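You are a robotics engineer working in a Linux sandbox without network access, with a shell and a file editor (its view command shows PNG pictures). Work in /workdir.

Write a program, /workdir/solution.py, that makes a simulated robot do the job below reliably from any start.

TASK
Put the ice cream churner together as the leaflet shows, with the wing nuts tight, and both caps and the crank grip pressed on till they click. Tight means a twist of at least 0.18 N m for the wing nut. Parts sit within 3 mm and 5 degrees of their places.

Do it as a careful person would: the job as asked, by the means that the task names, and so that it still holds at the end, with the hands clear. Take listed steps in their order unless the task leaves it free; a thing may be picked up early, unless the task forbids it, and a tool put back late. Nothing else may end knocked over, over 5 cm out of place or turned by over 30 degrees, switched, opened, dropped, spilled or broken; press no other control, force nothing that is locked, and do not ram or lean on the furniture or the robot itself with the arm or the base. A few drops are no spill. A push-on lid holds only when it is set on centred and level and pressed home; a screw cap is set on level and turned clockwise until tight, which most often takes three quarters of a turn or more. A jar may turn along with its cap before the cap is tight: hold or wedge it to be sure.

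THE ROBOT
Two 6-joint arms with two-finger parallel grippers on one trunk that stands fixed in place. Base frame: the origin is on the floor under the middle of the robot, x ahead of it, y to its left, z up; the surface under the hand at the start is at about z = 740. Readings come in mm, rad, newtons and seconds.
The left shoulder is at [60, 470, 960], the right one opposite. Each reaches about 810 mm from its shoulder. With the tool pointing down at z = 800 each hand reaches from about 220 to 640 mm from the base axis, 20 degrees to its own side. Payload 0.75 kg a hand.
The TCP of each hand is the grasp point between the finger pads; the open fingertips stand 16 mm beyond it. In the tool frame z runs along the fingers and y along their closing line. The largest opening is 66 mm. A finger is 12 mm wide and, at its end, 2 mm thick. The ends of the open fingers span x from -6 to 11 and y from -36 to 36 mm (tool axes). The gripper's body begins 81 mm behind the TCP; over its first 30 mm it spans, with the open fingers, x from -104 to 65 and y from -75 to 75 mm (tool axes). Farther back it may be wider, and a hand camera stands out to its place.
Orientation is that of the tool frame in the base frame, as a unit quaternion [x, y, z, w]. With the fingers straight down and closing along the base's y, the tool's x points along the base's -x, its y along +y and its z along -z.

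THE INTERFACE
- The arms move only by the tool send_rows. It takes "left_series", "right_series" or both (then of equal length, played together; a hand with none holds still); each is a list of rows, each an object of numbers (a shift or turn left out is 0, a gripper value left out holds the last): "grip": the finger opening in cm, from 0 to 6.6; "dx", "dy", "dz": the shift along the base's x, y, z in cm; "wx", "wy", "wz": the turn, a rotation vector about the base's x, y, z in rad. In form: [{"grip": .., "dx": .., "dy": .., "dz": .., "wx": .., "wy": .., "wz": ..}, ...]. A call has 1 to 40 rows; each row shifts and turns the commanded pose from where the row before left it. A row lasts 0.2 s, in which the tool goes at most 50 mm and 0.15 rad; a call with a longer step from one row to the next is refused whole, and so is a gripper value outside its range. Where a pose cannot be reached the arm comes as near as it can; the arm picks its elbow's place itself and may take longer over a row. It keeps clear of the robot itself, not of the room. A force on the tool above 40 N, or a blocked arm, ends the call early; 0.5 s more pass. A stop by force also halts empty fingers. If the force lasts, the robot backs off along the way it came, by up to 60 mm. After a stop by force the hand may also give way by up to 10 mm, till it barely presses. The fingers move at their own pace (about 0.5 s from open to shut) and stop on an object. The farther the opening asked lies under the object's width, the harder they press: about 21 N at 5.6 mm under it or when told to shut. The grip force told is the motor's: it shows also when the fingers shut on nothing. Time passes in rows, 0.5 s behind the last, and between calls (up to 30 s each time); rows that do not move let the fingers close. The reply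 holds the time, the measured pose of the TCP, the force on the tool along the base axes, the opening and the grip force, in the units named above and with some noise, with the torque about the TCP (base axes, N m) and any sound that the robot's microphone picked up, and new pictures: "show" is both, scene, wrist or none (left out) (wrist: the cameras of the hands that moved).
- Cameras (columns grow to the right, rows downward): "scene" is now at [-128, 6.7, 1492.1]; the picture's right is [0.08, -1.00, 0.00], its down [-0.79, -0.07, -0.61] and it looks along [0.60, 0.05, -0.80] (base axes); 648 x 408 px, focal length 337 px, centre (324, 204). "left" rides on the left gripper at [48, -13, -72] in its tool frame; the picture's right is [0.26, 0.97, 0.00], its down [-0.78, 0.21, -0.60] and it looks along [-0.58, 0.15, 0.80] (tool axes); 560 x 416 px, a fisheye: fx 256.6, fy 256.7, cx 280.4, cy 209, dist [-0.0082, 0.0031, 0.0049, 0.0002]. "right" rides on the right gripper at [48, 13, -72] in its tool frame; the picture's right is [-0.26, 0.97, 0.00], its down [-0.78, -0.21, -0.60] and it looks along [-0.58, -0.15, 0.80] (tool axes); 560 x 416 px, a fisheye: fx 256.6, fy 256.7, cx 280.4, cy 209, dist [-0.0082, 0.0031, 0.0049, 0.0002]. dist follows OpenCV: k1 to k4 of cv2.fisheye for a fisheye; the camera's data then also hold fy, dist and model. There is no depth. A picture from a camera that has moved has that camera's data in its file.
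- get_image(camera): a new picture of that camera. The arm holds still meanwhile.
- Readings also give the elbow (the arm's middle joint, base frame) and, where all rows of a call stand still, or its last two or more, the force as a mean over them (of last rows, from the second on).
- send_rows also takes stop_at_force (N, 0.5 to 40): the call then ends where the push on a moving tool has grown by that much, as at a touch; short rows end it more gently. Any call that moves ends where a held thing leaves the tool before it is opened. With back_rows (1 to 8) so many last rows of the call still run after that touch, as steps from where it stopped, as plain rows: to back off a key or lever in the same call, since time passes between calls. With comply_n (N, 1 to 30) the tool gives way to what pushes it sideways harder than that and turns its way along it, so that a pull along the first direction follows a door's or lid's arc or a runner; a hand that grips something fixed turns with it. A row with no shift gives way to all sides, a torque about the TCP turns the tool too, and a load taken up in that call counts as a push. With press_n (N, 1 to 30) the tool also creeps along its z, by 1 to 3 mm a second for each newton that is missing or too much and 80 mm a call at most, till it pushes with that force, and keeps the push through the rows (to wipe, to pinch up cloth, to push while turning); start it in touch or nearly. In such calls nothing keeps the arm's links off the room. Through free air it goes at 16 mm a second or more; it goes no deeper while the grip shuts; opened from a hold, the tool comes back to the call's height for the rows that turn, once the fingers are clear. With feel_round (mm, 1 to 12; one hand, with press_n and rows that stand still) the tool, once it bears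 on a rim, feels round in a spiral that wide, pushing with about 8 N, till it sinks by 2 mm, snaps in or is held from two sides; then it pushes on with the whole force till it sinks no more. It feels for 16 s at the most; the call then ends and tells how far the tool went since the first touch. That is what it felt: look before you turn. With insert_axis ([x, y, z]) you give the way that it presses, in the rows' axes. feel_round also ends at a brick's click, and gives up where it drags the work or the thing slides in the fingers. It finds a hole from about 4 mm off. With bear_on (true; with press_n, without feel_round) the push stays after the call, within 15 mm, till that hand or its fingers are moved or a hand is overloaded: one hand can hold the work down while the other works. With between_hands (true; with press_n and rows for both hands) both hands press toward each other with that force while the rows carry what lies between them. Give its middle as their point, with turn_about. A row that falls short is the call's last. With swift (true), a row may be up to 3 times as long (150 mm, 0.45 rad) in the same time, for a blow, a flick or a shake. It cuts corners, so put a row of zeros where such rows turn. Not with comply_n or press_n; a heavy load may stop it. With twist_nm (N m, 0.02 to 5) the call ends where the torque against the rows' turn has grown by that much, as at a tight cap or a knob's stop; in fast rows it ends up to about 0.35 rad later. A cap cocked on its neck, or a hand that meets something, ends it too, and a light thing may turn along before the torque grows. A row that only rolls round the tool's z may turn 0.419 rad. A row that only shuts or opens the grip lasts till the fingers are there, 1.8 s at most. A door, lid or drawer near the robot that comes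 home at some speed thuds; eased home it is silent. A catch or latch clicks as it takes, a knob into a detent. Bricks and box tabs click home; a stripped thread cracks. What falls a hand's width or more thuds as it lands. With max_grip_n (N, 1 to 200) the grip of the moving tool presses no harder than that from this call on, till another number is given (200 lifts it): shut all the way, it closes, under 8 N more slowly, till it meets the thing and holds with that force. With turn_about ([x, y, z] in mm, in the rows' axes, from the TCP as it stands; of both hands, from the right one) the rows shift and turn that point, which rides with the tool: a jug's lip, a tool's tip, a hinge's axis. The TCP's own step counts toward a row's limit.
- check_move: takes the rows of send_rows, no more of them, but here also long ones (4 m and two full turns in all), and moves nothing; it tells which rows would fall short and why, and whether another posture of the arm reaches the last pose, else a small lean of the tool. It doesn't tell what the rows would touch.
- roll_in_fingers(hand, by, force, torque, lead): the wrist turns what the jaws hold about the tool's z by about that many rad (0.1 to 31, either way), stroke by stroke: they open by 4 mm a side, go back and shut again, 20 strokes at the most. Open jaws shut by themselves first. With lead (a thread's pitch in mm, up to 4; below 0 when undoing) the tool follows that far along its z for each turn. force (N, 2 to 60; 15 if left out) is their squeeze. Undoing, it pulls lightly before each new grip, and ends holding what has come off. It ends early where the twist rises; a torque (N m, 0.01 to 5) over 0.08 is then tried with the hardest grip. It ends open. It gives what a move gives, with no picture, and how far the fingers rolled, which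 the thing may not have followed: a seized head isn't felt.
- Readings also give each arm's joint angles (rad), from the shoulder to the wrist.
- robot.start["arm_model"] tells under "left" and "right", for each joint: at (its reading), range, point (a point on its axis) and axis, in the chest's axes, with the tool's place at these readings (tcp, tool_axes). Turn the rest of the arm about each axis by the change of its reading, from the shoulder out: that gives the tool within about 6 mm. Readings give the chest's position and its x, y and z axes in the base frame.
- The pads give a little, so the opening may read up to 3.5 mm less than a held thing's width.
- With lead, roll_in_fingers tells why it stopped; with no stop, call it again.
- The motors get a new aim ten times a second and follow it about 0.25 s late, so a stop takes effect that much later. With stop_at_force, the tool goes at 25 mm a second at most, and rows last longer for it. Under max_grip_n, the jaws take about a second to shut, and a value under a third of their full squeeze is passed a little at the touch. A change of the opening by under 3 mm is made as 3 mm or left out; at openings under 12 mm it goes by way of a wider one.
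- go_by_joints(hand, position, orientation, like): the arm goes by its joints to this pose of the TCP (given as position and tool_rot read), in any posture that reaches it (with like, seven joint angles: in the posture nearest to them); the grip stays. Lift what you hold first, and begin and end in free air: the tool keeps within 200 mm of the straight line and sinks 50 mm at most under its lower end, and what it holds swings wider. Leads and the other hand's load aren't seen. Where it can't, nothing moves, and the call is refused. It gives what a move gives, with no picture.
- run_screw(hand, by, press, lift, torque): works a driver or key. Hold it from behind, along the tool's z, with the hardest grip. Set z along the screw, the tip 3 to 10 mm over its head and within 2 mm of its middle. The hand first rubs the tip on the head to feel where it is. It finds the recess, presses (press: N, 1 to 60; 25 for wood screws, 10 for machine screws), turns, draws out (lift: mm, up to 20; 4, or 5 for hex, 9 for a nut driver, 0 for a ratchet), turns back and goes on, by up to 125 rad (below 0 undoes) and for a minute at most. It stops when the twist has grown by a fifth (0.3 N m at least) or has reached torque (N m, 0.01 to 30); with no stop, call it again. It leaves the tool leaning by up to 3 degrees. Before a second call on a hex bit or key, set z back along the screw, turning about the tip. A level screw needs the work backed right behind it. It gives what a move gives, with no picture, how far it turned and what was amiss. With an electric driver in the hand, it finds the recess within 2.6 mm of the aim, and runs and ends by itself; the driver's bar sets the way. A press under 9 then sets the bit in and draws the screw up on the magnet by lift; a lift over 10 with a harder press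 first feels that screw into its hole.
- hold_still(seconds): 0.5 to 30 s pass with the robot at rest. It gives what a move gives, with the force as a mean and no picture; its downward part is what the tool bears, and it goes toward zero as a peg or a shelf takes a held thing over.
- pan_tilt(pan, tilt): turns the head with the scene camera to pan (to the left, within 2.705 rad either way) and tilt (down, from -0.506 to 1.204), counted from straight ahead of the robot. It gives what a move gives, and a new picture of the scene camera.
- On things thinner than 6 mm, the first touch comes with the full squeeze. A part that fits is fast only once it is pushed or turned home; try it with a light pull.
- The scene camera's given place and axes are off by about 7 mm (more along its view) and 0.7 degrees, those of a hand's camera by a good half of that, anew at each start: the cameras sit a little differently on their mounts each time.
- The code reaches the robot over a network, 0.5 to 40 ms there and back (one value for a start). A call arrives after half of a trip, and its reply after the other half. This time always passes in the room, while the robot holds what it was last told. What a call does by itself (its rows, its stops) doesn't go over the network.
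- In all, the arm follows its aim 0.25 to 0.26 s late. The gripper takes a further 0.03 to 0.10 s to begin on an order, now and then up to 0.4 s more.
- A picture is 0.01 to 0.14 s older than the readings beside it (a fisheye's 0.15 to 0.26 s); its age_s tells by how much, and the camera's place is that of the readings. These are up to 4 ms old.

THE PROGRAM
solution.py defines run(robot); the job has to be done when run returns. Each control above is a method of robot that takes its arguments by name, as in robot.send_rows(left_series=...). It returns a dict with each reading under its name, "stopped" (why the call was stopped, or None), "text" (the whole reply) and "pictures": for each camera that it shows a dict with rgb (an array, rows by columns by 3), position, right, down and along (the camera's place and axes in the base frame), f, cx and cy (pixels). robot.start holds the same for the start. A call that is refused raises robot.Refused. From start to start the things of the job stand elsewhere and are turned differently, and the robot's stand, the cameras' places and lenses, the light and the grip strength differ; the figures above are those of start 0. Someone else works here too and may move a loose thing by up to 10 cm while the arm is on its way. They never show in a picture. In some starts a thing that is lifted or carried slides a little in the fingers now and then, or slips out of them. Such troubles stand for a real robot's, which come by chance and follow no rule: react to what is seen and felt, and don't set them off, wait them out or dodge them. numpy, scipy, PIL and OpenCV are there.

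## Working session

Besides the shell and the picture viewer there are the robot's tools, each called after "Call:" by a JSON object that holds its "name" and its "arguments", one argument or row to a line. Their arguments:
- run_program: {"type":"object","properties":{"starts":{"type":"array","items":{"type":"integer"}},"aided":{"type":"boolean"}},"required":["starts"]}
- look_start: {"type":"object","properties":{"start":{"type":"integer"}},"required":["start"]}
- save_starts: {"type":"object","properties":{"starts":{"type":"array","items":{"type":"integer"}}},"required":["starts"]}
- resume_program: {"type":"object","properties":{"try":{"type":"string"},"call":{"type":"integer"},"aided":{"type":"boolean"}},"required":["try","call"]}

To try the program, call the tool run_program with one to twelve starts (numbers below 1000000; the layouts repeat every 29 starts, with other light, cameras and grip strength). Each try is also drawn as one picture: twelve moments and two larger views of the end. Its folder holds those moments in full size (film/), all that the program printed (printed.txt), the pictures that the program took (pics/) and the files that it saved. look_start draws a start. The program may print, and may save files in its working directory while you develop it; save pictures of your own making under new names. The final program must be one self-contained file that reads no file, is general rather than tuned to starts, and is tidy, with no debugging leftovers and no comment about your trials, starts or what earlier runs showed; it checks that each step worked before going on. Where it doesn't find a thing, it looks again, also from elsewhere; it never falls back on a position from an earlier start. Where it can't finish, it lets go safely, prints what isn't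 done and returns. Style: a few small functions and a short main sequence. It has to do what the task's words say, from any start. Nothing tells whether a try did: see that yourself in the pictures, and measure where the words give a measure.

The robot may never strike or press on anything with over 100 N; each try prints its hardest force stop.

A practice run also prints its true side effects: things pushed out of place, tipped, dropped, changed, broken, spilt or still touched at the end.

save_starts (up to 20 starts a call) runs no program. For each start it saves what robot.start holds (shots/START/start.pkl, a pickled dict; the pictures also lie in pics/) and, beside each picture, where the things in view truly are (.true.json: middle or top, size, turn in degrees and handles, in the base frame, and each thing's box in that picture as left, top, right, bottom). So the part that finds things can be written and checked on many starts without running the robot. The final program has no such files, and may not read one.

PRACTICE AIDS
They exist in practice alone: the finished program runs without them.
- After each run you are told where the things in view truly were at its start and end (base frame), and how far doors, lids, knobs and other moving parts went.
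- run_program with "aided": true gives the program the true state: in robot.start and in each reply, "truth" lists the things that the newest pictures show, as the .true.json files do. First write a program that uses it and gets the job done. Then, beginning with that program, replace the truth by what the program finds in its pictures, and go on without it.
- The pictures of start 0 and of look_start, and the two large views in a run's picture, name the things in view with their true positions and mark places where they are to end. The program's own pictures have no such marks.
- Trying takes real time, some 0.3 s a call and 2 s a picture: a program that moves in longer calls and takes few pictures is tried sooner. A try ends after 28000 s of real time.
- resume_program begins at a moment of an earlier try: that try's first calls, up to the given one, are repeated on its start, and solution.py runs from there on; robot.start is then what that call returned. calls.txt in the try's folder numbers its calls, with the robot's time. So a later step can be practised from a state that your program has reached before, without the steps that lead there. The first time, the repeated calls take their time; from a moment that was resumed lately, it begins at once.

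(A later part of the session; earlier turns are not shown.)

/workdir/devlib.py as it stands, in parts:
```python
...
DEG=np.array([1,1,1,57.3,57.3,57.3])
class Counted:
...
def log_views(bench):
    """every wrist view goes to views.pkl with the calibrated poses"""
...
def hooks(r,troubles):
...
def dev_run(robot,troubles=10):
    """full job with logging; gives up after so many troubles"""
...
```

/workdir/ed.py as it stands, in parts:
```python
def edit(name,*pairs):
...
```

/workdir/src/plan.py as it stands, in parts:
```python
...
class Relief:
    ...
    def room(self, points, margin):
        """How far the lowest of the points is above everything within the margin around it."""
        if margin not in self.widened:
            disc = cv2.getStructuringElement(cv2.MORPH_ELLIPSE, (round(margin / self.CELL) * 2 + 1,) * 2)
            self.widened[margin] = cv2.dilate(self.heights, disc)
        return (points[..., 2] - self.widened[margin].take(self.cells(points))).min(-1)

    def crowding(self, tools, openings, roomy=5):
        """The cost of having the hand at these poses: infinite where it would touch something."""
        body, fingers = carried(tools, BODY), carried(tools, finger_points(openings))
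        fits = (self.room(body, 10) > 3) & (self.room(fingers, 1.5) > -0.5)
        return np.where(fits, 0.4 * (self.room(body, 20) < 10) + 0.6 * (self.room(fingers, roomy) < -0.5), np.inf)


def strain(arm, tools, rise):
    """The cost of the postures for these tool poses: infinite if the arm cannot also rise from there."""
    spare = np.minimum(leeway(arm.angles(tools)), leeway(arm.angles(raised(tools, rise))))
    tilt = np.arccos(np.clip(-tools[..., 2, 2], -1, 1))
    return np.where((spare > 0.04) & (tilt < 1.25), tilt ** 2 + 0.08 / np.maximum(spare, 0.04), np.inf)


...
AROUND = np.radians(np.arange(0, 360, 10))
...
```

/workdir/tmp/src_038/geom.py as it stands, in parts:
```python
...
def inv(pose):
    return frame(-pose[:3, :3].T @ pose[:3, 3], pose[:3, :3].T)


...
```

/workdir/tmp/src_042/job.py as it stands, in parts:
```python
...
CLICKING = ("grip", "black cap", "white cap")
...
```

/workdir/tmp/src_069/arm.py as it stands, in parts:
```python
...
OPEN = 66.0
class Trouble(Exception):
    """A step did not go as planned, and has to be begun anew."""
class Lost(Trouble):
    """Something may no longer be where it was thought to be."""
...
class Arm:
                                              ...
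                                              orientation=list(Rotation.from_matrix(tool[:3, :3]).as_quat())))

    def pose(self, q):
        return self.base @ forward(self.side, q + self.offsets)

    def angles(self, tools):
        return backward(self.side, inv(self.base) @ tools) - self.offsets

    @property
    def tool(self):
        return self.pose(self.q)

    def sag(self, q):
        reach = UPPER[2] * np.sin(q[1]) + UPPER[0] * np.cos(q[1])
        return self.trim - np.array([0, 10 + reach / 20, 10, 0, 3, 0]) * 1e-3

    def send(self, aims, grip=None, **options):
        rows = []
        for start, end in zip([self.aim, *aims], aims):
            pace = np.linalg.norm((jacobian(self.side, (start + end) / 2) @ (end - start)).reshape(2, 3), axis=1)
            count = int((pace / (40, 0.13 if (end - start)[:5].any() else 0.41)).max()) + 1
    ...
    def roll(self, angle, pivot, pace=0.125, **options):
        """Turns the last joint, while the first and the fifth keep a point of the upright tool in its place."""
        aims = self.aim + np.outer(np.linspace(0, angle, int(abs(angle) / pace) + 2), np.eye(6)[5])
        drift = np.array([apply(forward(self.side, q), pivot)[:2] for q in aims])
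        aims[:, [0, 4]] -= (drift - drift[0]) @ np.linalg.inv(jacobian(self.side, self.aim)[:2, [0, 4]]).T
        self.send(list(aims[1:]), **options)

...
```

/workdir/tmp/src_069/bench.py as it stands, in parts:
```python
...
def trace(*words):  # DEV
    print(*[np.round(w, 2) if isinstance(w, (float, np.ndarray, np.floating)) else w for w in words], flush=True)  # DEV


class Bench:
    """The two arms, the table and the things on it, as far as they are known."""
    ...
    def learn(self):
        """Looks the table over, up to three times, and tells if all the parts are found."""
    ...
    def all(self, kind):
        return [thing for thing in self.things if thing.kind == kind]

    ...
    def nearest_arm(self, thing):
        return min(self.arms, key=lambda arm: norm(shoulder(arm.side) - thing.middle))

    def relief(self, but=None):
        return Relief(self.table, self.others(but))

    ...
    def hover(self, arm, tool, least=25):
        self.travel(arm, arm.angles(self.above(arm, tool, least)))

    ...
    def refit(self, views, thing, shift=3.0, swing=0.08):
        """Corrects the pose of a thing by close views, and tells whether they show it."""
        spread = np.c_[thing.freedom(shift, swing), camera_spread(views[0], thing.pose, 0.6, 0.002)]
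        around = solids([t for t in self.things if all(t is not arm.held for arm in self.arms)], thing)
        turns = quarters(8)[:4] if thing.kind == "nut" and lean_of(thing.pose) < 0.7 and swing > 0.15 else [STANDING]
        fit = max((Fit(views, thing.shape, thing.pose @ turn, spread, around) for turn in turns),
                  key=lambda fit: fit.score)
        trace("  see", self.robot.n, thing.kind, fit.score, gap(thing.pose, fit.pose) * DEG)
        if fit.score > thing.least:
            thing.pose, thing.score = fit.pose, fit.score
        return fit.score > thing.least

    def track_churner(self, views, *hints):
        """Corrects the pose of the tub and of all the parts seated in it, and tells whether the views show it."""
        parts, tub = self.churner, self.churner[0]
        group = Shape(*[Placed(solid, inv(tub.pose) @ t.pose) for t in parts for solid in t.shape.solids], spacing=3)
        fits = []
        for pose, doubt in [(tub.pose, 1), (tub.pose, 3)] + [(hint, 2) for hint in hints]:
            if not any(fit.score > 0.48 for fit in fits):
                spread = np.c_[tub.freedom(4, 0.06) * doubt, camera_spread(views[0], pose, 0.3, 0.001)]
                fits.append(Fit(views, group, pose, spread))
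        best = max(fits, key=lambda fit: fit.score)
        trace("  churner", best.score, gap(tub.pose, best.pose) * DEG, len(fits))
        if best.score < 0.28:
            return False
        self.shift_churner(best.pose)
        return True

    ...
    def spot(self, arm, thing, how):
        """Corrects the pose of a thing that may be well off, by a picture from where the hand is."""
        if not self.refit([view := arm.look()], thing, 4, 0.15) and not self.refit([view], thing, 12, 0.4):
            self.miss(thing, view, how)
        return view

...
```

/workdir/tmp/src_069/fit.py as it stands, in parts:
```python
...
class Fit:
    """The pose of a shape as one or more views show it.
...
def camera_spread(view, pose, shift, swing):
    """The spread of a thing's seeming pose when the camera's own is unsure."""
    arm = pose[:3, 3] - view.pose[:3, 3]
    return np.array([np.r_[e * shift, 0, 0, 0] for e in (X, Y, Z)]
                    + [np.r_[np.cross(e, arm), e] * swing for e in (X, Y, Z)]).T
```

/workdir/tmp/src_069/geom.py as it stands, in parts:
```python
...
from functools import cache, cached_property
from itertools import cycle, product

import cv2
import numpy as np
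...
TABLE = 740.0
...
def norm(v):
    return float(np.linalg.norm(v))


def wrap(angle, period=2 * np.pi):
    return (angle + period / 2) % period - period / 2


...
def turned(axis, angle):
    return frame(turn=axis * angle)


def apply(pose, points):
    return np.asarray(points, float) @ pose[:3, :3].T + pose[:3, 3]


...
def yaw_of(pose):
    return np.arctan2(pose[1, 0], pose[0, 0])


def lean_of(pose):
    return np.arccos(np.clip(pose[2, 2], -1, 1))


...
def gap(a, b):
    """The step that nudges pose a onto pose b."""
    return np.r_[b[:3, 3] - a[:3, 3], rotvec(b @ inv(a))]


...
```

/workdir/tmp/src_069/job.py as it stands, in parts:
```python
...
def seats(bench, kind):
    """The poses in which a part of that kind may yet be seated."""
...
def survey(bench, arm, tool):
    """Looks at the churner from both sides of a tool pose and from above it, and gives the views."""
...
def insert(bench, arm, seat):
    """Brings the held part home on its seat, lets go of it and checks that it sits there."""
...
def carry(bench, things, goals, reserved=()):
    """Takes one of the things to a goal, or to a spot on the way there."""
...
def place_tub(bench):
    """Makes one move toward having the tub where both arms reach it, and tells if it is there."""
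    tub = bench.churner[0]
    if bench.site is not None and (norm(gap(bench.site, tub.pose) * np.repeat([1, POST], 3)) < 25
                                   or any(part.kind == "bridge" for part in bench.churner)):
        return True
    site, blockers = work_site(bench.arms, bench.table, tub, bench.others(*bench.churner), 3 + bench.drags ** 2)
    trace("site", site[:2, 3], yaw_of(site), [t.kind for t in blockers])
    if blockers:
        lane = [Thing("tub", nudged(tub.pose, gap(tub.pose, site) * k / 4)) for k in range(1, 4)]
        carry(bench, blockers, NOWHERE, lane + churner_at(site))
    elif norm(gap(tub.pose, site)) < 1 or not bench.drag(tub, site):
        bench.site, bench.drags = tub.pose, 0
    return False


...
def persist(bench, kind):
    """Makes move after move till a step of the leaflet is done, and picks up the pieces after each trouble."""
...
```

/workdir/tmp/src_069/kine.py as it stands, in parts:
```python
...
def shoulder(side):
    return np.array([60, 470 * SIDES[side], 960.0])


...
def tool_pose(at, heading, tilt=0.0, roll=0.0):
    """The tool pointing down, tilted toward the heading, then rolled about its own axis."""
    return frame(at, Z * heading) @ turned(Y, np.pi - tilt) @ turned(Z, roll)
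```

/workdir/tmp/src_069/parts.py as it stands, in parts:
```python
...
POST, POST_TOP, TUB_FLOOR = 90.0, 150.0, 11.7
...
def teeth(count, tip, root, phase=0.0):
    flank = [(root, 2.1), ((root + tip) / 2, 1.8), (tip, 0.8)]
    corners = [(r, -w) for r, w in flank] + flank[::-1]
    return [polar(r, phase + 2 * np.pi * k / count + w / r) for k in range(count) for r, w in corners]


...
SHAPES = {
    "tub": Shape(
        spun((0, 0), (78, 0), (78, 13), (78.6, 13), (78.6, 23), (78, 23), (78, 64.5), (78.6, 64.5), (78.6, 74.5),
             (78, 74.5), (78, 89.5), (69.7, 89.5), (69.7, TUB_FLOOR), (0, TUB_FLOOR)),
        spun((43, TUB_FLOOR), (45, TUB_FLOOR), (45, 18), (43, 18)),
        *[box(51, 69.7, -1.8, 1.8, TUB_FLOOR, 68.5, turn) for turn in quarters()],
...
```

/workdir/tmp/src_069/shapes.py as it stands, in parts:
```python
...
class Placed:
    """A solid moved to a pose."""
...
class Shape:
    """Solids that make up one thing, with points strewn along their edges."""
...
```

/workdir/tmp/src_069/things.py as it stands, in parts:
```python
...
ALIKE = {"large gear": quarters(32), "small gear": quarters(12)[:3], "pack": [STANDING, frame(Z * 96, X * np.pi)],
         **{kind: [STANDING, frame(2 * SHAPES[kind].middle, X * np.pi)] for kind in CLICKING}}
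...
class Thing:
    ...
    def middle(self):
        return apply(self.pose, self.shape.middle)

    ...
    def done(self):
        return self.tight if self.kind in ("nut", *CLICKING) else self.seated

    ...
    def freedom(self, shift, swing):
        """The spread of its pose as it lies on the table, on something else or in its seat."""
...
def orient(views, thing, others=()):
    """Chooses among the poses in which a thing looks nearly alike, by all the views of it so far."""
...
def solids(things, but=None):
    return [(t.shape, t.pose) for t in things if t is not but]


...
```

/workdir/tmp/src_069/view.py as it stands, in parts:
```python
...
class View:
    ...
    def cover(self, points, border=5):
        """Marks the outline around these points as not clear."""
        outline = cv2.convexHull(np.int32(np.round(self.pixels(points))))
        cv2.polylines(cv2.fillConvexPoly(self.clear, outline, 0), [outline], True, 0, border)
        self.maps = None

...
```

View /workdir/tmp/a.png

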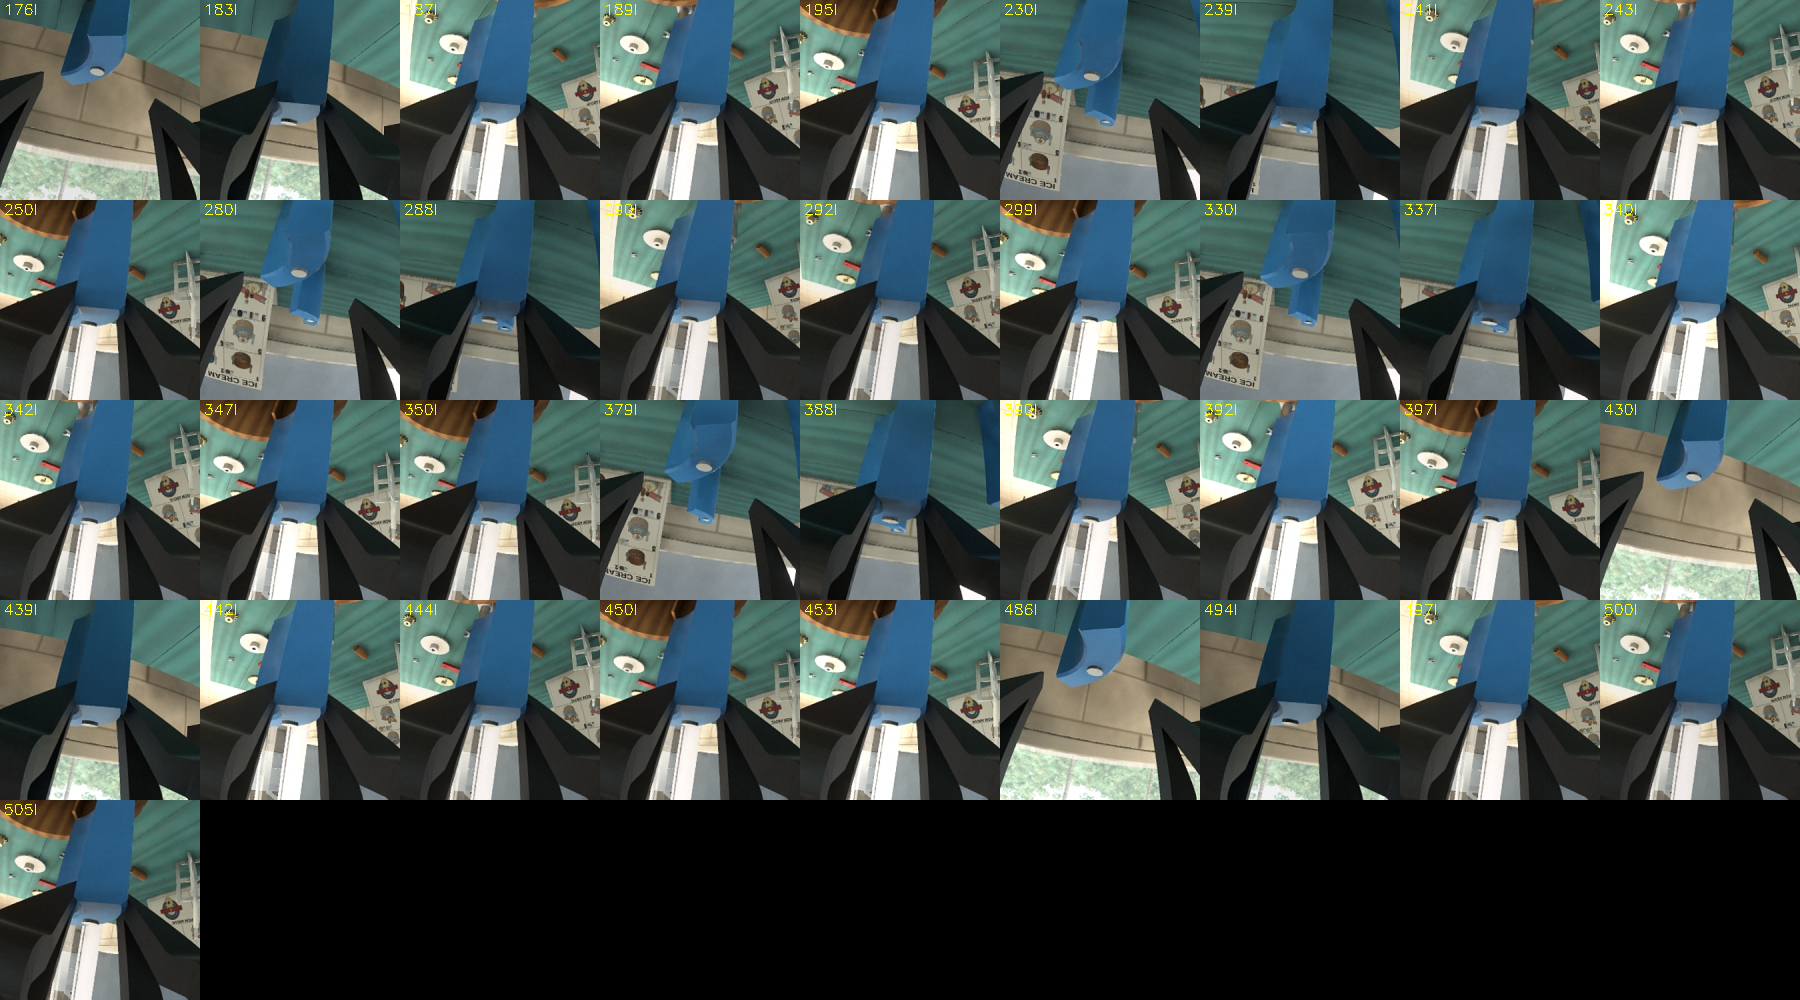

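```bash
cd /workdir; grep -n "def tool_pose" -A6 src/*.py; grep -n "def polar\|def level\|def lean_of\|def yaw_of\|def circle" -A3 src/geom.py; python3 - <<'E'
from ed import edit
edit('plan',("def distance_to(starts, ends, points):",'''def best_peek(arms, thing, end, relief):
    """The cost, the arm and the tool pose for having a hand's camera face one end of a thing from close by."""
    turns = np.array([tool_pose(0 * Z, *angles) for angles in product(AROUND[::3], (0, 0.3, 0.6), AROUND[::2])])
    options = []
    for arm in arms:
        tools, cameras = turns.copy(), turns @ arm.mount
        rays = cameras[:, :3, 2]
        tools[:, :3, 3] = thing.middle - 190 * rays - cameras[:, :3, 3]
        hidden = relief.room(thing.middle - rays[:, None] * np.arange(20, 150, 6)[:, None], 5) < 0
        facing = -end * rays @ thing.pose[:3, 2]
        costs = strain(arm, tools, 30) + relief.crowding(tools, OPEN) + 8 * (1 - facing)
        costs[hidden | (facing < 0.45) | (tools[:, 2, 3] < TABLE + 45)] = np.inf
        options.append((costs.min(), arm, tools[costs.argmin()]))
    return min(options, key=lambda option: option[0])


def distance_to(starts, ends, points):'''))
edit('bench',("    def approach(self, arm, thing, tool):",'''    def examine(self, thing):
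        """Tells the foot of a lying grip or cap from its top, by a close look at each end."""
        peeks, thing.votes = [best_peek(self.arms, thing, end, self.relief(thing)) for end in (1, -1)], 0
        for cost, arm, tool in peeks:
            if cost < np.inf:
                self.hover(arm, tool, 0)
                orient([self.spot(arm, thing, "is not where it was")], thing, solids(self.things, thing))
                trace("  peek", self.robot.n, arm.side, cost, thing.votes, thing.pose[:3, 2])
        thing.votes = 10 * thing.votes

    def approach(self, arm, thing, tool):'''))
edit('job',("def sight(bench, arm, seat):",'''def look_down(bench, point):
    """Looks at a point of the churner from above with the nearer hand, and gives the views."""
    arm = bench.nearest_arm(point)
    return survey(bench, arm, tool_pose(point, np.arctan2(*(point - shoulder(arm.side))[1::-1])))


def find_crank(bench, views):
    """Corrects how the large gear is turned: a touch on its crank pin may have moved it on by whole teeth."""
    gear = bench.all("large gear")[0]
    if bench.refit(views, gear, 1, 0.1):
        gear.votes = 25.0 * (np.arange(len(ALIKE[gear.kind])) == 0)
        orient(views, gear, solids(bench.things, gear))
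        trace("  crank", np.roll(gear.votes, 2)[:5], gear.votes[3:-2].max(), yaw_of(gear.pose) * 57.3)


def sight(bench, arm, seat):'''),
(('''    if costs.min() == np.inf or not bench.refit(survey''','''    thing.pose, thing.seated, arm.pressed ='''),'''    if costs.min() == np.inf or not bench.refit(views := survey(bench, arm, tools[way]), thing, 1, 0.1):
        raise Lost(f"the {thing.kind} is not on its pin")
    orient(views, thing, solids(bench.things, thing))
    if thing.kind == "grip":
        find_crank(bench, views)
    if lean_of(thing.pose) > 0.3 or norm(gap(seats(bench, thing.kind)[0], thing.pose)[:2]) > 6:
        raise Trouble(f"the {thing.kind} stands beside its pin")
'''),
('''    tub, finds = bench.all("tub")[0], []
    arm = bench.nearest_arm(tub)
    heading = np.arctan2(*(tub.middle - shoulder(arm.side))[1::-1])
    views = survey(bench, arm, tool_pose(tub.middle + Z * 80, heading))
''','''    views, finds = look_down(bench, bench.all("tub")[0].middle + Z * 80), []
'''),
("arm = bench.nearest_arm(nut)","arm = bench.nearest_arm(nut.middle)"),
('''    elif left:
        carry(bench, left''','''    elif left:
        if kind == "grip":
            find_crank(bench, look_down(bench, bench.all("large gear")[0].middle))
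        if kind in CLICKING and lean_of(left[0].pose) > 0.7:
            bench.examine(left[0])
        carry(bench, left'''),
('.get(kind, 16)','.get(kind, 24)'))
edit('bench',('''    def nearest_arm(self, thing):
        return min(self.arms, key=lambda arm: norm(shoulder(arm.side) - thing.middle))''','''    def nearest_arm(self, point):
        return min(self.arms, key=lambda arm: norm(shoulder(arm.side) - point))'''))
E
grep -n nearest_arm src/*.py
cat > x6.py <<'E'
from devlib import *
from job import *
import job
def go(robot):
    r=Counted(robot); hooks(r,0); bench=Bench(r); bench.learn(); log_views(bench)
    g=bench.all('grip')[0]; print('grip votes',g.votes,g.pose[:3,2],g.middle); tub=bench.all('tub')[0]
    bench.examine(g); print('grip after',g.votes,g.pose[:3,2])
    if tub.middle[1]<-150:
        try: job.persist(bench,'pack')
        except SystemExit: pass
E
cat > solution.py <<'E'
import sys; sys.path.insert(0,'/workdir')
from x6 import *
def run(robot): go(robot)
E
```

```text
src/kine.py:55:def tool_pose(at, heading, tilt=0.0, roll=0.0):
src/kine.py-56-    """The tool pointing down, tilted toward the heading, then rolled about its own axis."""
src/kine.py-57-    return frame(at, Z * heading) @ turned(Y, np.pi - tilt) @ turned(Z, roll)
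51:def yaw_of(pose):
52-    return np.arctan2(pose[1, 0], pose[0, 0])
53-
54-
55:def lean_of(pose):
56-    return np.arccos(np.clip(pose[2, 2], -1, 1))
57-
58-
--
73:def polar(radius, angles):
74-    return np.stack([radius * np.cos(angles), radius * np.sin(angles)], -1)
75-
76-
77:def circle(radius, count=32, at=(0, 0)):
78-    return polar(radius, np.arange(count) * 2 * np.pi / count) + at
79-
80-
--
85:def level(points, z):
86-    return np.concatenate([points, np.full_like(points[..., :1], z)], -1)
87-
88-
src/bench.py:50:    def nearest_arm(self, point):
src/job.py:56:    arm = bench.nearest_arm(point)
src/job.py:234:    arm = bench.nearest_arm(nut.middle)
```

Call:
{"name": "run_program", "arguments": {
  "starts": [62,64],
  "aided": true
}}

```text
start 62: the program ran to its end; ended at 385 s after 146 calls; force stops 0; side effects: ch pack2 is still touched; picture: runs/070_start62/film.png
truly, at the start (base frame, mm): churn tub middle [487.0, -202.0, 823.0], turned -90.0 degrees; cold pack middle [677.0, 84.0, 789.0], turned 114.0 degrees; cold pack middle [488.0, 156.0, 789.0], turned 33.0 degrees; cold pack middle [512.0, 355.0, 789.0], turned 173.0 degrees; cold pack middle [547.0, 61.0, 789.0], turned 68.0 degrees; churn can middle [358.0, 71.0, 797.0], turned -54.0 degrees; churn dasher middle [679.0, -166.0, 826.0], turned -112.0 degrees; churn lid middle [340.0, -91.0, 753.0], turned -98.0 degrees; churn bridge middle [542.0, -516.0, 768.0], turned 176.0 degrees; small gear middle [312.0, -359.0, 750.0], turned 112.0 degrees; large gear middle [474.0, -673.0, 754.0], turned 81.0 degrees; wing nut middle [466.0, -341.0, 746.0], turned -87.0 degrees; wing nut middle [317.0, -180.0, 746.0], turned 82.0 degrees; white shaft cap middle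 [639.0, -522.0, 748.0], turned -155.0 degrees; black axle cap middle [527.0, -333.0, 748.0], turned -78.0 degrees; wooden crank grip middle [631.0, -286.0, 749.0], turned 170.0 degrees
truly, at the end (base frame, mm): churn tub middle [379.0, -100.0, 823.0], turned -59.0 degrees; cold pack middle [677.0, 84.0, 789.0], turned 114.0 degrees; cold pack middle [488.0, 156.0, 789.0], turned 33.0 degrees; cold pack middle [330.0, -102.0, 859.0], turned 176.0 degrees; cold pack middle [547.0, 61.0, 789.0], turned 68.0 degrees; churn can middle [358.0, 71.0, 797.0], turned -54.0 degrees; churn dasher middle [679.0, -166.0, 826.0], turned -112.0 degrees; churn lid middle [396.0, -433.0, 753.0], turned -86.0 degrees; churn bridge middle [542.0, -516.0, 768.0], turned 176.0 degrees; small gear middle [312.0, -359.0, 750.0], turned 112.0 degrees; large gear middle [474.0, -673.0, 754.0], turned 81.0 degrees; wing nut middle [466.0, -342.0, 746.0], turned -86.0 degrees; wing nut middle [347.0, -564.0, 746.0], turned 95.0 degrees; white shaft cap middle [639.0, -522.0, 748.0], turned -155.0 degrees; black axle cap middle [527.0, -333.0, 748.0], turned -78.0 degrees; wooden crank grip middle [631.0, -286.0, 749.0], turned 170.0 degrees

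carry 67 nut right 31.56 [ 315.28 -179.78  746.16]
  see 70 nut 0.67 [ 0.83  0.54 -0.01 -1.54  0.19 -0.58]
  shut 32.7 34.0 [ 0.56 -0.51  0.45] 21.0
  hold 77 0.69 [-0.66 -1.29 -0.39 -0.53  1.38 -3.63] 32.7
  hold 79 0.72 [-0.11 -0.03  0.31 -0.01  0.02  0.25] 32.7
  see 86 nut 0.61 [ 0.13 -1.72  0.02  7.95  0.7  -0.54]
STATE 86 real 209 s cpu 50 s rss 389
site [360. -80.] 2.33 []
drag 10 1 0.11
  churner 0.54 [ 0.22  1.3   0.33  0.01 -0.02  0.2 ] 1
  shut 7.3 9 [0.01 0.51 0.36] 20.9
  dragged [ 4.51 -6.22 -2.04 -0.01  0.01 -0.02]
  churner 0.5 [11.24 -9.85  0.01 -0.   -0.    0.52] 2
STATE 100 real 232 s cpu 53 s rss 389
site [376.29 -97.84] 2.32 []
carry 100 pack left 1.08 [507.54 356.91 789.5 ]
  see 105 pack 0.72 [ 0.36  0.13 -1.25 -0.01  0.06 -0.73]
  shut 21.6 21 [0.25 0.82 0.94] 21.0
  hold 114 0.68 [-0.29  0.81 -0.18  0.13 -0.13  0.56] 21.6
  hold 116 0.7 [-0.04 -0.14 -0.06 -0.21 -0.    0.13] 21.6
  hold 118 0.68 [ 0.25  0.08  0.14  0.12 -0.11 -0.04] 21.6
  churner 0.5 [-0.08 -0.88 -0.11  0.01  0.01  0.48] 1
  see 118 tub 0.49 [-0.03 -0.05 -0.25  0.02  0.03 -0.09]
  hold 124 0.69 [ 0.01 -0.7   0.05 -0.61 -0.02  0.23] 21.6
  over 82 [-1.91  3.02 76.43  0.19  0.41  0.07]
  hold 129 0.69 [ 0.2   0.48  0.19  0.33 -0.09 -0.04] 21.6
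  over 82 [ 0.79  0.02 82.93  0.17 -0.24 -0.03]
  sink 69.0 [-0.91 -2.41 71.85 -0.26 -0.01 -0.35] [-2.9, 4.7, -3.5]
  sink 61.0 [ 1.18 -0.4  58.    0.19  0.22 -0.01] [3.4, -4.6, -2.1]
  sink 48.0 [ 3.87 -3.78 57.94 -0.76 -0.5  -0.05] [-0.2, -0.4, 0.6]
  sink 61.0 [ 2.87 -2.48 64.19 -0.57 -0.18 -0.15] [4.1, -6.8, -1.0]
  sink 48.0 [ 2.88 -2.93 57.69 -0.67 -0.05  0.01] [-5.3, 12.5, -1.4]
  sink 61.0 [ 0.81 -0.56 58.28  0.1   0.15 -0.33] [-3.4, 5.0, -3.4]
  sink 48.0 [ 3.08 -4.04 57.67 -0.76 -0.33 -0.19] [0.1, -0.7, 2.7]
  sink 61.0 [-0.01 -1.39 63.49 -0.27  0.03 -0.01] [-1.7, 1.9, -2.5]
  sink 48.0 [ 2.39 -4.77 57.76 -1.06 -0.45 -0.18] [4.0, -7.5, 5.2]
  sink 61.0 [ 1.07 -2.49 62.56 -0.33  0.02 -0.13] [4.4, -7.2, -0.2]
  sink 48.0 [ 1.32 -2.88 57.24 -0.67 -0.15 -0.12] [-4.8, 11.2, -0.3]
  sink 61.0 [ 2.15  0.07 57.24  0.18  0.03  0.09] [3.3, -5.7, -2.2]
  sink 48.0 [ 3.5  -3.46 56.8  -0.8  -0.34  0.08] [0.6, 0.0, 2.1]
  sink 61.0 [ 3.44 -0.1  63.75 -0.07 -0.09  0.13] [-0.6, 1.6, -1.7]
  sink 48.0 [ 5.35 -2.48 57.52 -0.68 -0.43 -0.04] [-0.8, 3.5, 0.6]
  sink 61.0 [ 2.16 -1.01 65.26 -0.28 -0.12 -0.09] [-2.3, 6.0, -2.0]
  sink 48.0 [ 4.28 -3.71 57.27 -0.77 -0.46 -0.18] [-1.8, 4.7, -0.1]
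Trying again: the pack does not go in. @ 146

start 64: the program ran to its end; ended at 171 s after 44 calls; force stops 0; side effects: none; picture: runs/070_start64/film.png
truly, at the start (base frame, mm): churn tub middle [442.0, 51.0, 823.0], turned -92.0 degrees; cold pack middle [522.0, 485.0, 789.0], turned -150.0 degrees; cold pack middle [447.0, 223.0, 789.0], turned -172.0 degrees; cold pack middle [679.0, 506.0, 789.0], turned 10.0 degrees; cold pack middle [543.0, 216.0, 789.0], turned -2.0 degrees; churn can middle [351.0, 497.0, 797.0], turned 4.0 degrees; churn dasher middle [594.0, 87.0, 826.0], turned 158.0 degrees; churn lid middle [384.0, 354.0, 753.0], turned 170.0 degrees; churn bridge middle [558.0, -171.0, 773.0], turned 41.0 degrees; small gear middle [315.0, 170.0, 750.0], turned 14.0 degrees; large gear middle [308.0, -183.0, 754.0], turned 2.0 degrees; wing nut middle [361.0, -311.0, 746.0], turned 26.0 degrees; wing nut middle [290.0, 22.0, 746.0], turned 87.0 degrees; white shaft cap middle [317.0, -53.0, 748.0], turned 125.0 degrees; black axle cap middle [418.0, -222.0, 748.0], turned 158.0 degrees; wooden crank grip middle [521.0, -399.0, 749.0], turned -76.0 degrees
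truly, at the end (base frame, mm): churn tub middle [442.0, 51.0, 823.0], turned -92.0 degrees; cold pack middle [522.0, 485.0, 789.0], turned -150.0 degrees; cold pack middle [447.0, 223.0, 789.0], turned -172.0 degrees; cold pack middle [679.0, 506.0, 789.0], turned 10.0 degrees; cold pack middle [543.0, 216.0, 789.0], turned -2.0 degrees; churn can middle [351.0, 497.0, 797.0], turned 4.0 degrees; churn dasher middle [594.0, 87.0, 826.0], turned 158.0 degrees; churn lid middle [384.0, 354.0, 753.0], turned 170.0 degrees; churn bridge middle [558.0, -171.0, 773.0], turned 41.0 degrees; small gear middle [315.0, 170.0, 750.0], turned 14.0 degrees; large gear middle [308.0, -183.0, 754.0], turned 2.0 degrees; wing nut middle [361.0, -311.0, 746.0], turned 26.0 degrees; wing nut middle [290.0, 22.0, 746.0], turned 87.0 degrees; white shaft cap middle [317.0, -53.0, 748.0], turned 125.0 degrees; black axle cap middle [418.0, -222.0, 748.0], turned 158.0 degrees; wooden crank grip middle [521.0, -399.0, 749.0], turned -76.0 degrees
grip votes [134.57 123.09] [-0.24  0.97 -0.  ] [ 519.25 -397.99  749.5 ]
  see 41 grip 0.59 [ 2.35 -2.18 -1.05  0.06  0.03 -0.49]
  peek 41 right 1.73 [113.91   7.89] [ 0.23 -0.97 -0.  ]
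  see 44 grip 0.58 [-2.29  2.71 -0.17 -0.01  0.    0.87]
  peek 44 right 1.83 [222.93  39.71] [ 0.25 -0.97 -0.  ]
grip after [2229.27  397.08] [ 0.25 -0.97 -0.  ]
```

```bash
cd /workdir; cat > tmp/q5.py <<'E'
import sys; sys.path.insert(0,'/workdir')
from devlib import *
from job import *
import time
for run,groups in [('070_start62',[(100,),(116,118),(124,)]),('059_start55',None),('059_start52',None),('059_start53',None),('059_start57',None)]:
    V=views(run)
    if groups is None:
        ns=[n for n in V if n<420]; txt=open(f'runs/{run}/printed.txt').read()
        import re
        S=[int(x) for x in re.findall(r'see (\d+) tub',txt)][:5]
        groups=[tuple(m for m in ns if n-5<=m<=n and V[m].held==V[n].held) for n in S if n in V]
        d=re.findall(r'dragged \[.*\n.*\nSTATE (\d+)',txt); groups=[(int(x),) for x in d if int(x) in V]+groups
    for g in groups:
        vs=[V[n] for n in g]; v=vs[-1]; tub=Thing('tub',[p for k,p in v.things if k=='tub'][0])
        for w in vs:
            if w.held:
                for solid in SHAPES[w.held].solids: w.cover(apply(w.tool@inv(w.hold),solid.ends[:,0]),3)
        parts=[tub]+[Thing(k,p) for k,p in v.things if k=='pack' and norm((p-tub.pose)[:2,3])<8 and p[2,3]<TABLE+20]
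        group = Shape(*[Placed(solid, inv(tub.pose) @ t.pose) for t in parts for solid in t.shape.solids], spacing=3)
        out=[]; t0=time.time()
        f=Fit(vs,group,tub.pose,np.c_[tub.freedom(12,0.18),camera_spread(vs[0],tub.pose,0.3,0.001)]); base=f.pose
        for d in (0,-.36,-.24,-.12,.12,.24,.36):
            p=base@turned(Z,d); f=Fit(vs,group,p,np.c_[tub.freedom(4,0.06),camera_spread(vs[0],p,0.3,0.001)])
            out.append('%.0f:%.2f'%(np.degrees(wrap(yaw_of(f.pose)-yaw_of(tub.pose),np.pi)),f.score))
        print(run,g,len(parts),v.held,*out,'%.1fs'%(time.time()-t0))
E
OMP_NUM_THREADS=1 python3 tmp/q5.py; cat src/fit.py
```

```text
070_start62 (100,) 1 None 0:0.46 -20:0.46 -11:0.51 -11:0.51 8:0.43 15:0.44 21:0.44 0.5s
070_start62 (116, 118) 1 pack 2:0.51 -11:0.63 -11:0.63 -11:0.63 9:0.51 17:0.51 25:0.51 0.7s
070_start62 (124,) 1 pack -12:0.62 -27:0.55 -21:0.53 -12:0.59 1:0.47 7:0.48 12:0.48 0.4s
059_start55 (73,) 1 None 1:0.53 -15:0.42 -11:0.41 -3:0.46 5:0.45 16:0.38 22:0.38 0.5s
059_start55 (86, 88, 90) 1 pack 1:0.61 -23:0.53 -15:0.54 1:0.61 1:0.61 12:0.56 21:0.53 0.8s
059_start55 (122, 125, 127) 2 pack 0:0.63 -19:0.56 -14:0.58 0:0.64 0:0.63 13:0.49 18:0.48 0.8s
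059_start55 (154, 156, 158) 3 pack 0:0.53 -21:0.42 -14:0.43 0:0.52 0:0.52 13:0.40 20:0.40 1.1s
059_start52 (187,) 1 None 1:0.49 -21:0.41 -14:0.40 0:0.48 5:0.46 14:0.44 21:0.40 0.6s
059_start52 (204,) 1 None -1:0.48 -22:0.41 -12:0.41 -5:0.44 3:0.47 12:0.41 21:0.33 0.6s
059_start52 (398,) 4 None -16:0.38 -23:0.35 -20:0.38 -20:0.40 -7:0.30 8:0.27 13:0.27 0.5s
059_start52 (488,) 5 None -5:0.39 -20:0.34 -18:0.33 -5:0.38 -2:0.43 6:0.36 13:0.32 0.7s
059_start52 (216, 219, 221) 1 pack -0:0.55 -21:0.43 -14:0.44 -4:0.48 6:0.46 15:0.46 20:0.46 0.9s
059_start52 (249, 251, 253) 2 pack 0:0.63 -19:0.58 -15:0.58 -0:0.64 0:0.63 14:0.51 18:0.50 0.7s
059_start52 (281, 283, 285) 3 pack 0:0.57 -11:0.34 0:0.57 0:0.57 0:0.57 0:0.57 10:0.36 0.8s
from view import *


# ---------------------------------------------------------------- fitting shapes to pictures

BINS = 8


def edge_maps(view):
    """Edge strength in per cent by direction, at the blurs 4, 2 and 1 px."""
    if view.maps is None:
        gx, gy = (cv2.Sobel(view.tone, -1, i, 1 - i) / 8 for i in (1, 0))
        xx, xy, yy = (gx * gx).sum(2), (gx * gy).sum(2), (gy * gy).sum(2)
        strength = np.sqrt(xx + yy) + 1e-6
        layers = []
        for c, s in polar(1, np.arange(BINS) * np.pi / BINS):
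            aligned = np.float32((c * c * xx + 2 * c * s * xy + s * s * yy) / strength ** 2) ** 4
            layers.append(aligned * strength ** 2 / (strength ** 2 + 0.15) * view.clear)
        sharp = np.stack(layers, -1)
        sharp = 100 * sharp - 50 * cv2.blur(sharp, (9, 9))
        view.maps = {1: np.int8(sharp)}
        for blur in (2, 4):
            wide = cv2.dilate(sharp, np.ones((blur + 1, blur + 1)))
            view.maps[blur] = np.int8(cv2.GaussianBlur(wide, (0, 0), blur * 0.6))
    return view.maps


class Trace:
    """The visible edge points of a posed shape, and how their pixels move with the pose."""

    def __init__(self, view, shape, pose, others=(), most=400):
        self.view, self.index = view, visible_edges(view, shape, pose, others, most)
        self.local, self.pieces = shape.points[self.index], shape.pieces[self.index]
        self.move_to(pose)

    def move_to(self, pose):
        points = apply(pose, self.local)
        self.pixels, self.normals, self.lengths = across(self.view, points, self.pieces @ pose[:3, :3].T)
        self.weights = np.minimum(self.lengths, 2 * np.median(self.lengths) if len(points) else 1)
        self.weights /= self.weights.sum() + 1e-9
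        arms = points - pose[:3, 3]
        shifts = np.array([np.broadcast_to(e, arms.shape) for e in (X, Y, Z)] + [np.cross(e, arms) for e in (X, Y, Z)])
        self.motion = (self.view.pixels(points + 1e-3 * shifts) - self.pixels) / 1e-3
        self.slopes = np.einsum("knj,nj->nk", self.motion, self.normals)

    def scores(self, steps, blur):
        """How well the edges lie on the picture's after each of these steps."""
        maps = edge_maps(self.view)[blur]
        spots = np.float32(steps) @ np.float32(self.motion.reshape(6, -1)) + np.float32(self.pixels.ravel() + 0.5)
        columns = np.clip(spots[:, 0::2], 0, maps.shape[1] - 1).astype(np.int32)
        rows = np.clip(spots[:, 1::2], 0, maps.shape[0] - 1).astype(np.int32)
        bins = np.round(np.arctan2(self.normals[:, 1], self.normals[:, 0]) * BINS / np.pi).astype(np.int32) % BINS
        return maps.take((rows * maps.shape[1] + columns) * BINS + bins) @ np.float32(self.weights)

    def misfits(self, reach):
        """For each point the offset of the nearest good edge, and the trust in it."""
        offsets, slope = contrast(self.view, self.pixels, self.normals, reach + 1)
        a, b, c = slope[:, :-2], slope[:, 1:-1], slope[:, 2:]
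        places = offsets[1:-1] + 0.25 * (a - c) / np.minimum(a - 2 * b + c, -1e-6)
        trust = ((b > a) & (b >= c)) * b ** 2 / (b ** 2 + 0.1) / (1 + (2 * places / reach) ** 2) ** 2
        best = np.arange(len(trust)), trust.argmax(1)
        return places[best], trust[best]

    def evidence(self, reach):
        """What the edges tell about a step of the pose: the two sides of its normal equations."""
        misfit, trust = self.misfits(reach)
        weighted = self.slopes.T * trust * self.weights * 300
        return weighted @ self.slopes, weighted @ misfit


def search(traces, spread, offset, rng):
    """The step within the spread that lays the edges best, by a population that narrows down."""
    stiffness = sum((t.slopes @ spread).T * t.weights @ (t.slopes @ spread) for t in traces) / len(traces)
    reach = np.sqrt(np.trace(stiffness))
    crowd = rng.standard_normal((int(np.clip(reach * 250, 600, 4000)), spread.shape[1])) * 1.2 - offset
    crowd[0] = 0
    for blur, jitter in ((4, 2.5), (4, 1.5), (2, 1.2), (2, 0.8), (1, 0.6), (1, 0.3))[0 if reach > 4 else 2:]:
        merit = sum(t.scores(crowd @ spread.T, blur) for t in traces) - ((crowd + offset) ** 2).sum(1) / 2
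        best = crowd[np.argsort(-merit)[:len(crowd) // 12]]
        shape = np.linalg.cholesky(np.linalg.inv(stiffness / jitter ** 2 + 4 * np.eye(len(stiffness))))
        crowd = np.r_[best, np.repeat(best, 10, 0) + rng.standard_normal((10 * len(best), len(shape))) @ shape.T]
    return crowd[0]


class Fit:
    """The pose of a shape as one or more views show it.

    The spread says how far the guess may be off: six deviations, or the columns of a matrix.
    """

    def __init__(self, views, shape, guess, spread, others=(), wide=True):
        views = views if isinstance(views, list) else [views]
        spread = np.diag(spread)[:, np.array(spread) > 0] if np.ndim(spread) == 1 else spread
        self.pose, self.score, self.seen, self.known = guess, 0.0, 0, np.zeros((6, 6))
        offset, rng = np.zeros(spread.shape[1]), np.random.default_rng(0)
        for reaches in ((), (), (2.5, 2), (1.5, 1.2, 1.2))[0 if wide else 2:]:
            traces = [t for t in (Trace(v, shape, self.pose, others) for v in views) if len(t.index) > 11]
            if not traces:
                return
            if not reaches:
                offset = offset + search(traces, spread, offset, rng)
                self.pose = nudged(guess, spread @ offset)
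            for reach in reaches:
                offset = offset + self.refine(traces, spread, offset, reach)
                self.pose = nudged(guess, spread @ offset)
                for trace in traces:
                    trace.move_to(self.pose)
        self.score = np.mean([t.misfits(2.0)[1] @ t.weights for t in traces])
        self.seen, self.strain = sum(len(t.index) for t in traces), norm(offset)

    def refine(self, traces, spread, offset, reach):
        self.known, pull = map(sum, zip(*(trace.evidence(reach) for trace in traces)))
        return np.linalg.solve(spread.T @ self.known @ spread + np.eye(len(offset)), spread.T @ pull - offset)


def camera_spread(view, pose, shift, swing):
    """The spread of a thing's seeming pose when the camera's own is unsure."""
    arm = pose[:3, 3] - view.pose[:3, 3]
    return np.array([np.r_[e * shift, 0, 0, 0] for e in (X, Y, Z)]
                    + [np.r_[np.cross(e, arm), e] * swing for e in (X, Y, Z)]).TTraceback (most recent call last):
  File "/workdir/tmp/q5.py", line 14, in <module>
    vs=[V[n] for n in g]; v=vs[-1]; tub=Thing('tub',[p for k,p in v.things if k=='tub'][0])
                            ~~^^^^
IndexError: list index out of range
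```

```bash
cd /workdir; python3 - <<'E'
from ed import edit
edit('bench',(("        fits = []\n        for pose, doubt in [(tub.pose, 1)","        if best.score < 0.28:"),'''
        def fit(pose, doubt):
            return Fit(views, group, pose, np.c_[tub.freedom(4, 0.06) * doubt, camera_spread(views[0], pose, 0.3, 0.001)])

        best = fit(tub.pose, 1)
        for pose, doubt in [(tub.pose, 3)] + [(hint, 2) for hint in hints]:
            if best.score < 0.48:
                best = max(best, fit(pose, doubt), key=SCORE)
        first = best  # DEV
        if not self.bridged:  # it is so nearly round that it also fits fairly well when turned
            other = max((fit(best.pose @ turned(Z, 0.12 * step), 1) for step in (1, -1, 2, -2, 3, -3)), key=SCORE)
            best = other if other.score > best.score + 0.02 else best
        trace("  churner", best.score, gap(tub.pose, best.pose) * DEG, "" if first is best else f"JUMP {first.score:.2f}")
'''.replace('''            return Fit(views, group, pose, np.c_[tub.freedom(4, 0.06) * doubt, camera_spread(views[0], pose, 0.3, 0.001)])''','''            spread = np.c_[tub.freedom(4, 0.06) * doubt, camera_spread(views[0], pose, 0.3, 0.001)]
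            return Fit(views, group, pose, spread)''')),
('''    def nearest_arm(self''','''    @property
    def bridged(self):
        return any(part.kind == "bridge" for part in self.churner)

    def nearest_arm(self'''),
('''        fit = max((Fit(views, thing.shape, thing.pose @ turn, spread, around) for turn in turns),
                  key=lambda fit: fit.score)''','''        fit = max((Fit(views, thing.shape, thing.pose @ turn, spread, around) for turn in turns), key=SCORE)'''))
edit('things',("best = max(fits, key=lambda fit: fit.score)","best = max(fits, key=SCORE)"))
edit('fit',("BINS = 8\n",'BINS = 8\nSCORE = attrgetter("score")\n'))
edit('geom',("from itertools import cycle, product\n","from itertools import cycle, product\nfrom operator import attrgetter\n"))
edit('job',('''    if bench.site is not None and (norm(gap(bench.site, tub.pose) * np.repeat([1, POST], 3)) < 25
                                   or any(part.kind == "bridge" for part in bench.churner)):''','''    if bench.site is not None and (bench.bridged or norm(gap(bench.site, tub.pose) * np.repeat([1, POST], 3)) < 25):'''))
E
python3 build.py; cat > solution.py <<'E'
import sys; sys.path.insert(0,'/workdir')
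from devlib import *
import job
def run(robot):
    plain=job.carry; done=[]
    def carry(bench,things,goals,*a):
        if things[0].kind=='grip' and len(goals) and not done and bench.all('bridge')[0].middle[1]>-60:
            done.append(1); g=bench.all('large gear')[0]; g.pose=g.pose@job.turned(job.Z,3*np.pi/16); goals=job.seats(bench,'grip'); print('INJECTED')
        return plain(bench,things,goals,*a)
    job.carry=carry
    dev_run(robot,troubles=9)
E
```

```text
twice: set() unused: []
long: [] dev: [] 2206 lines
```

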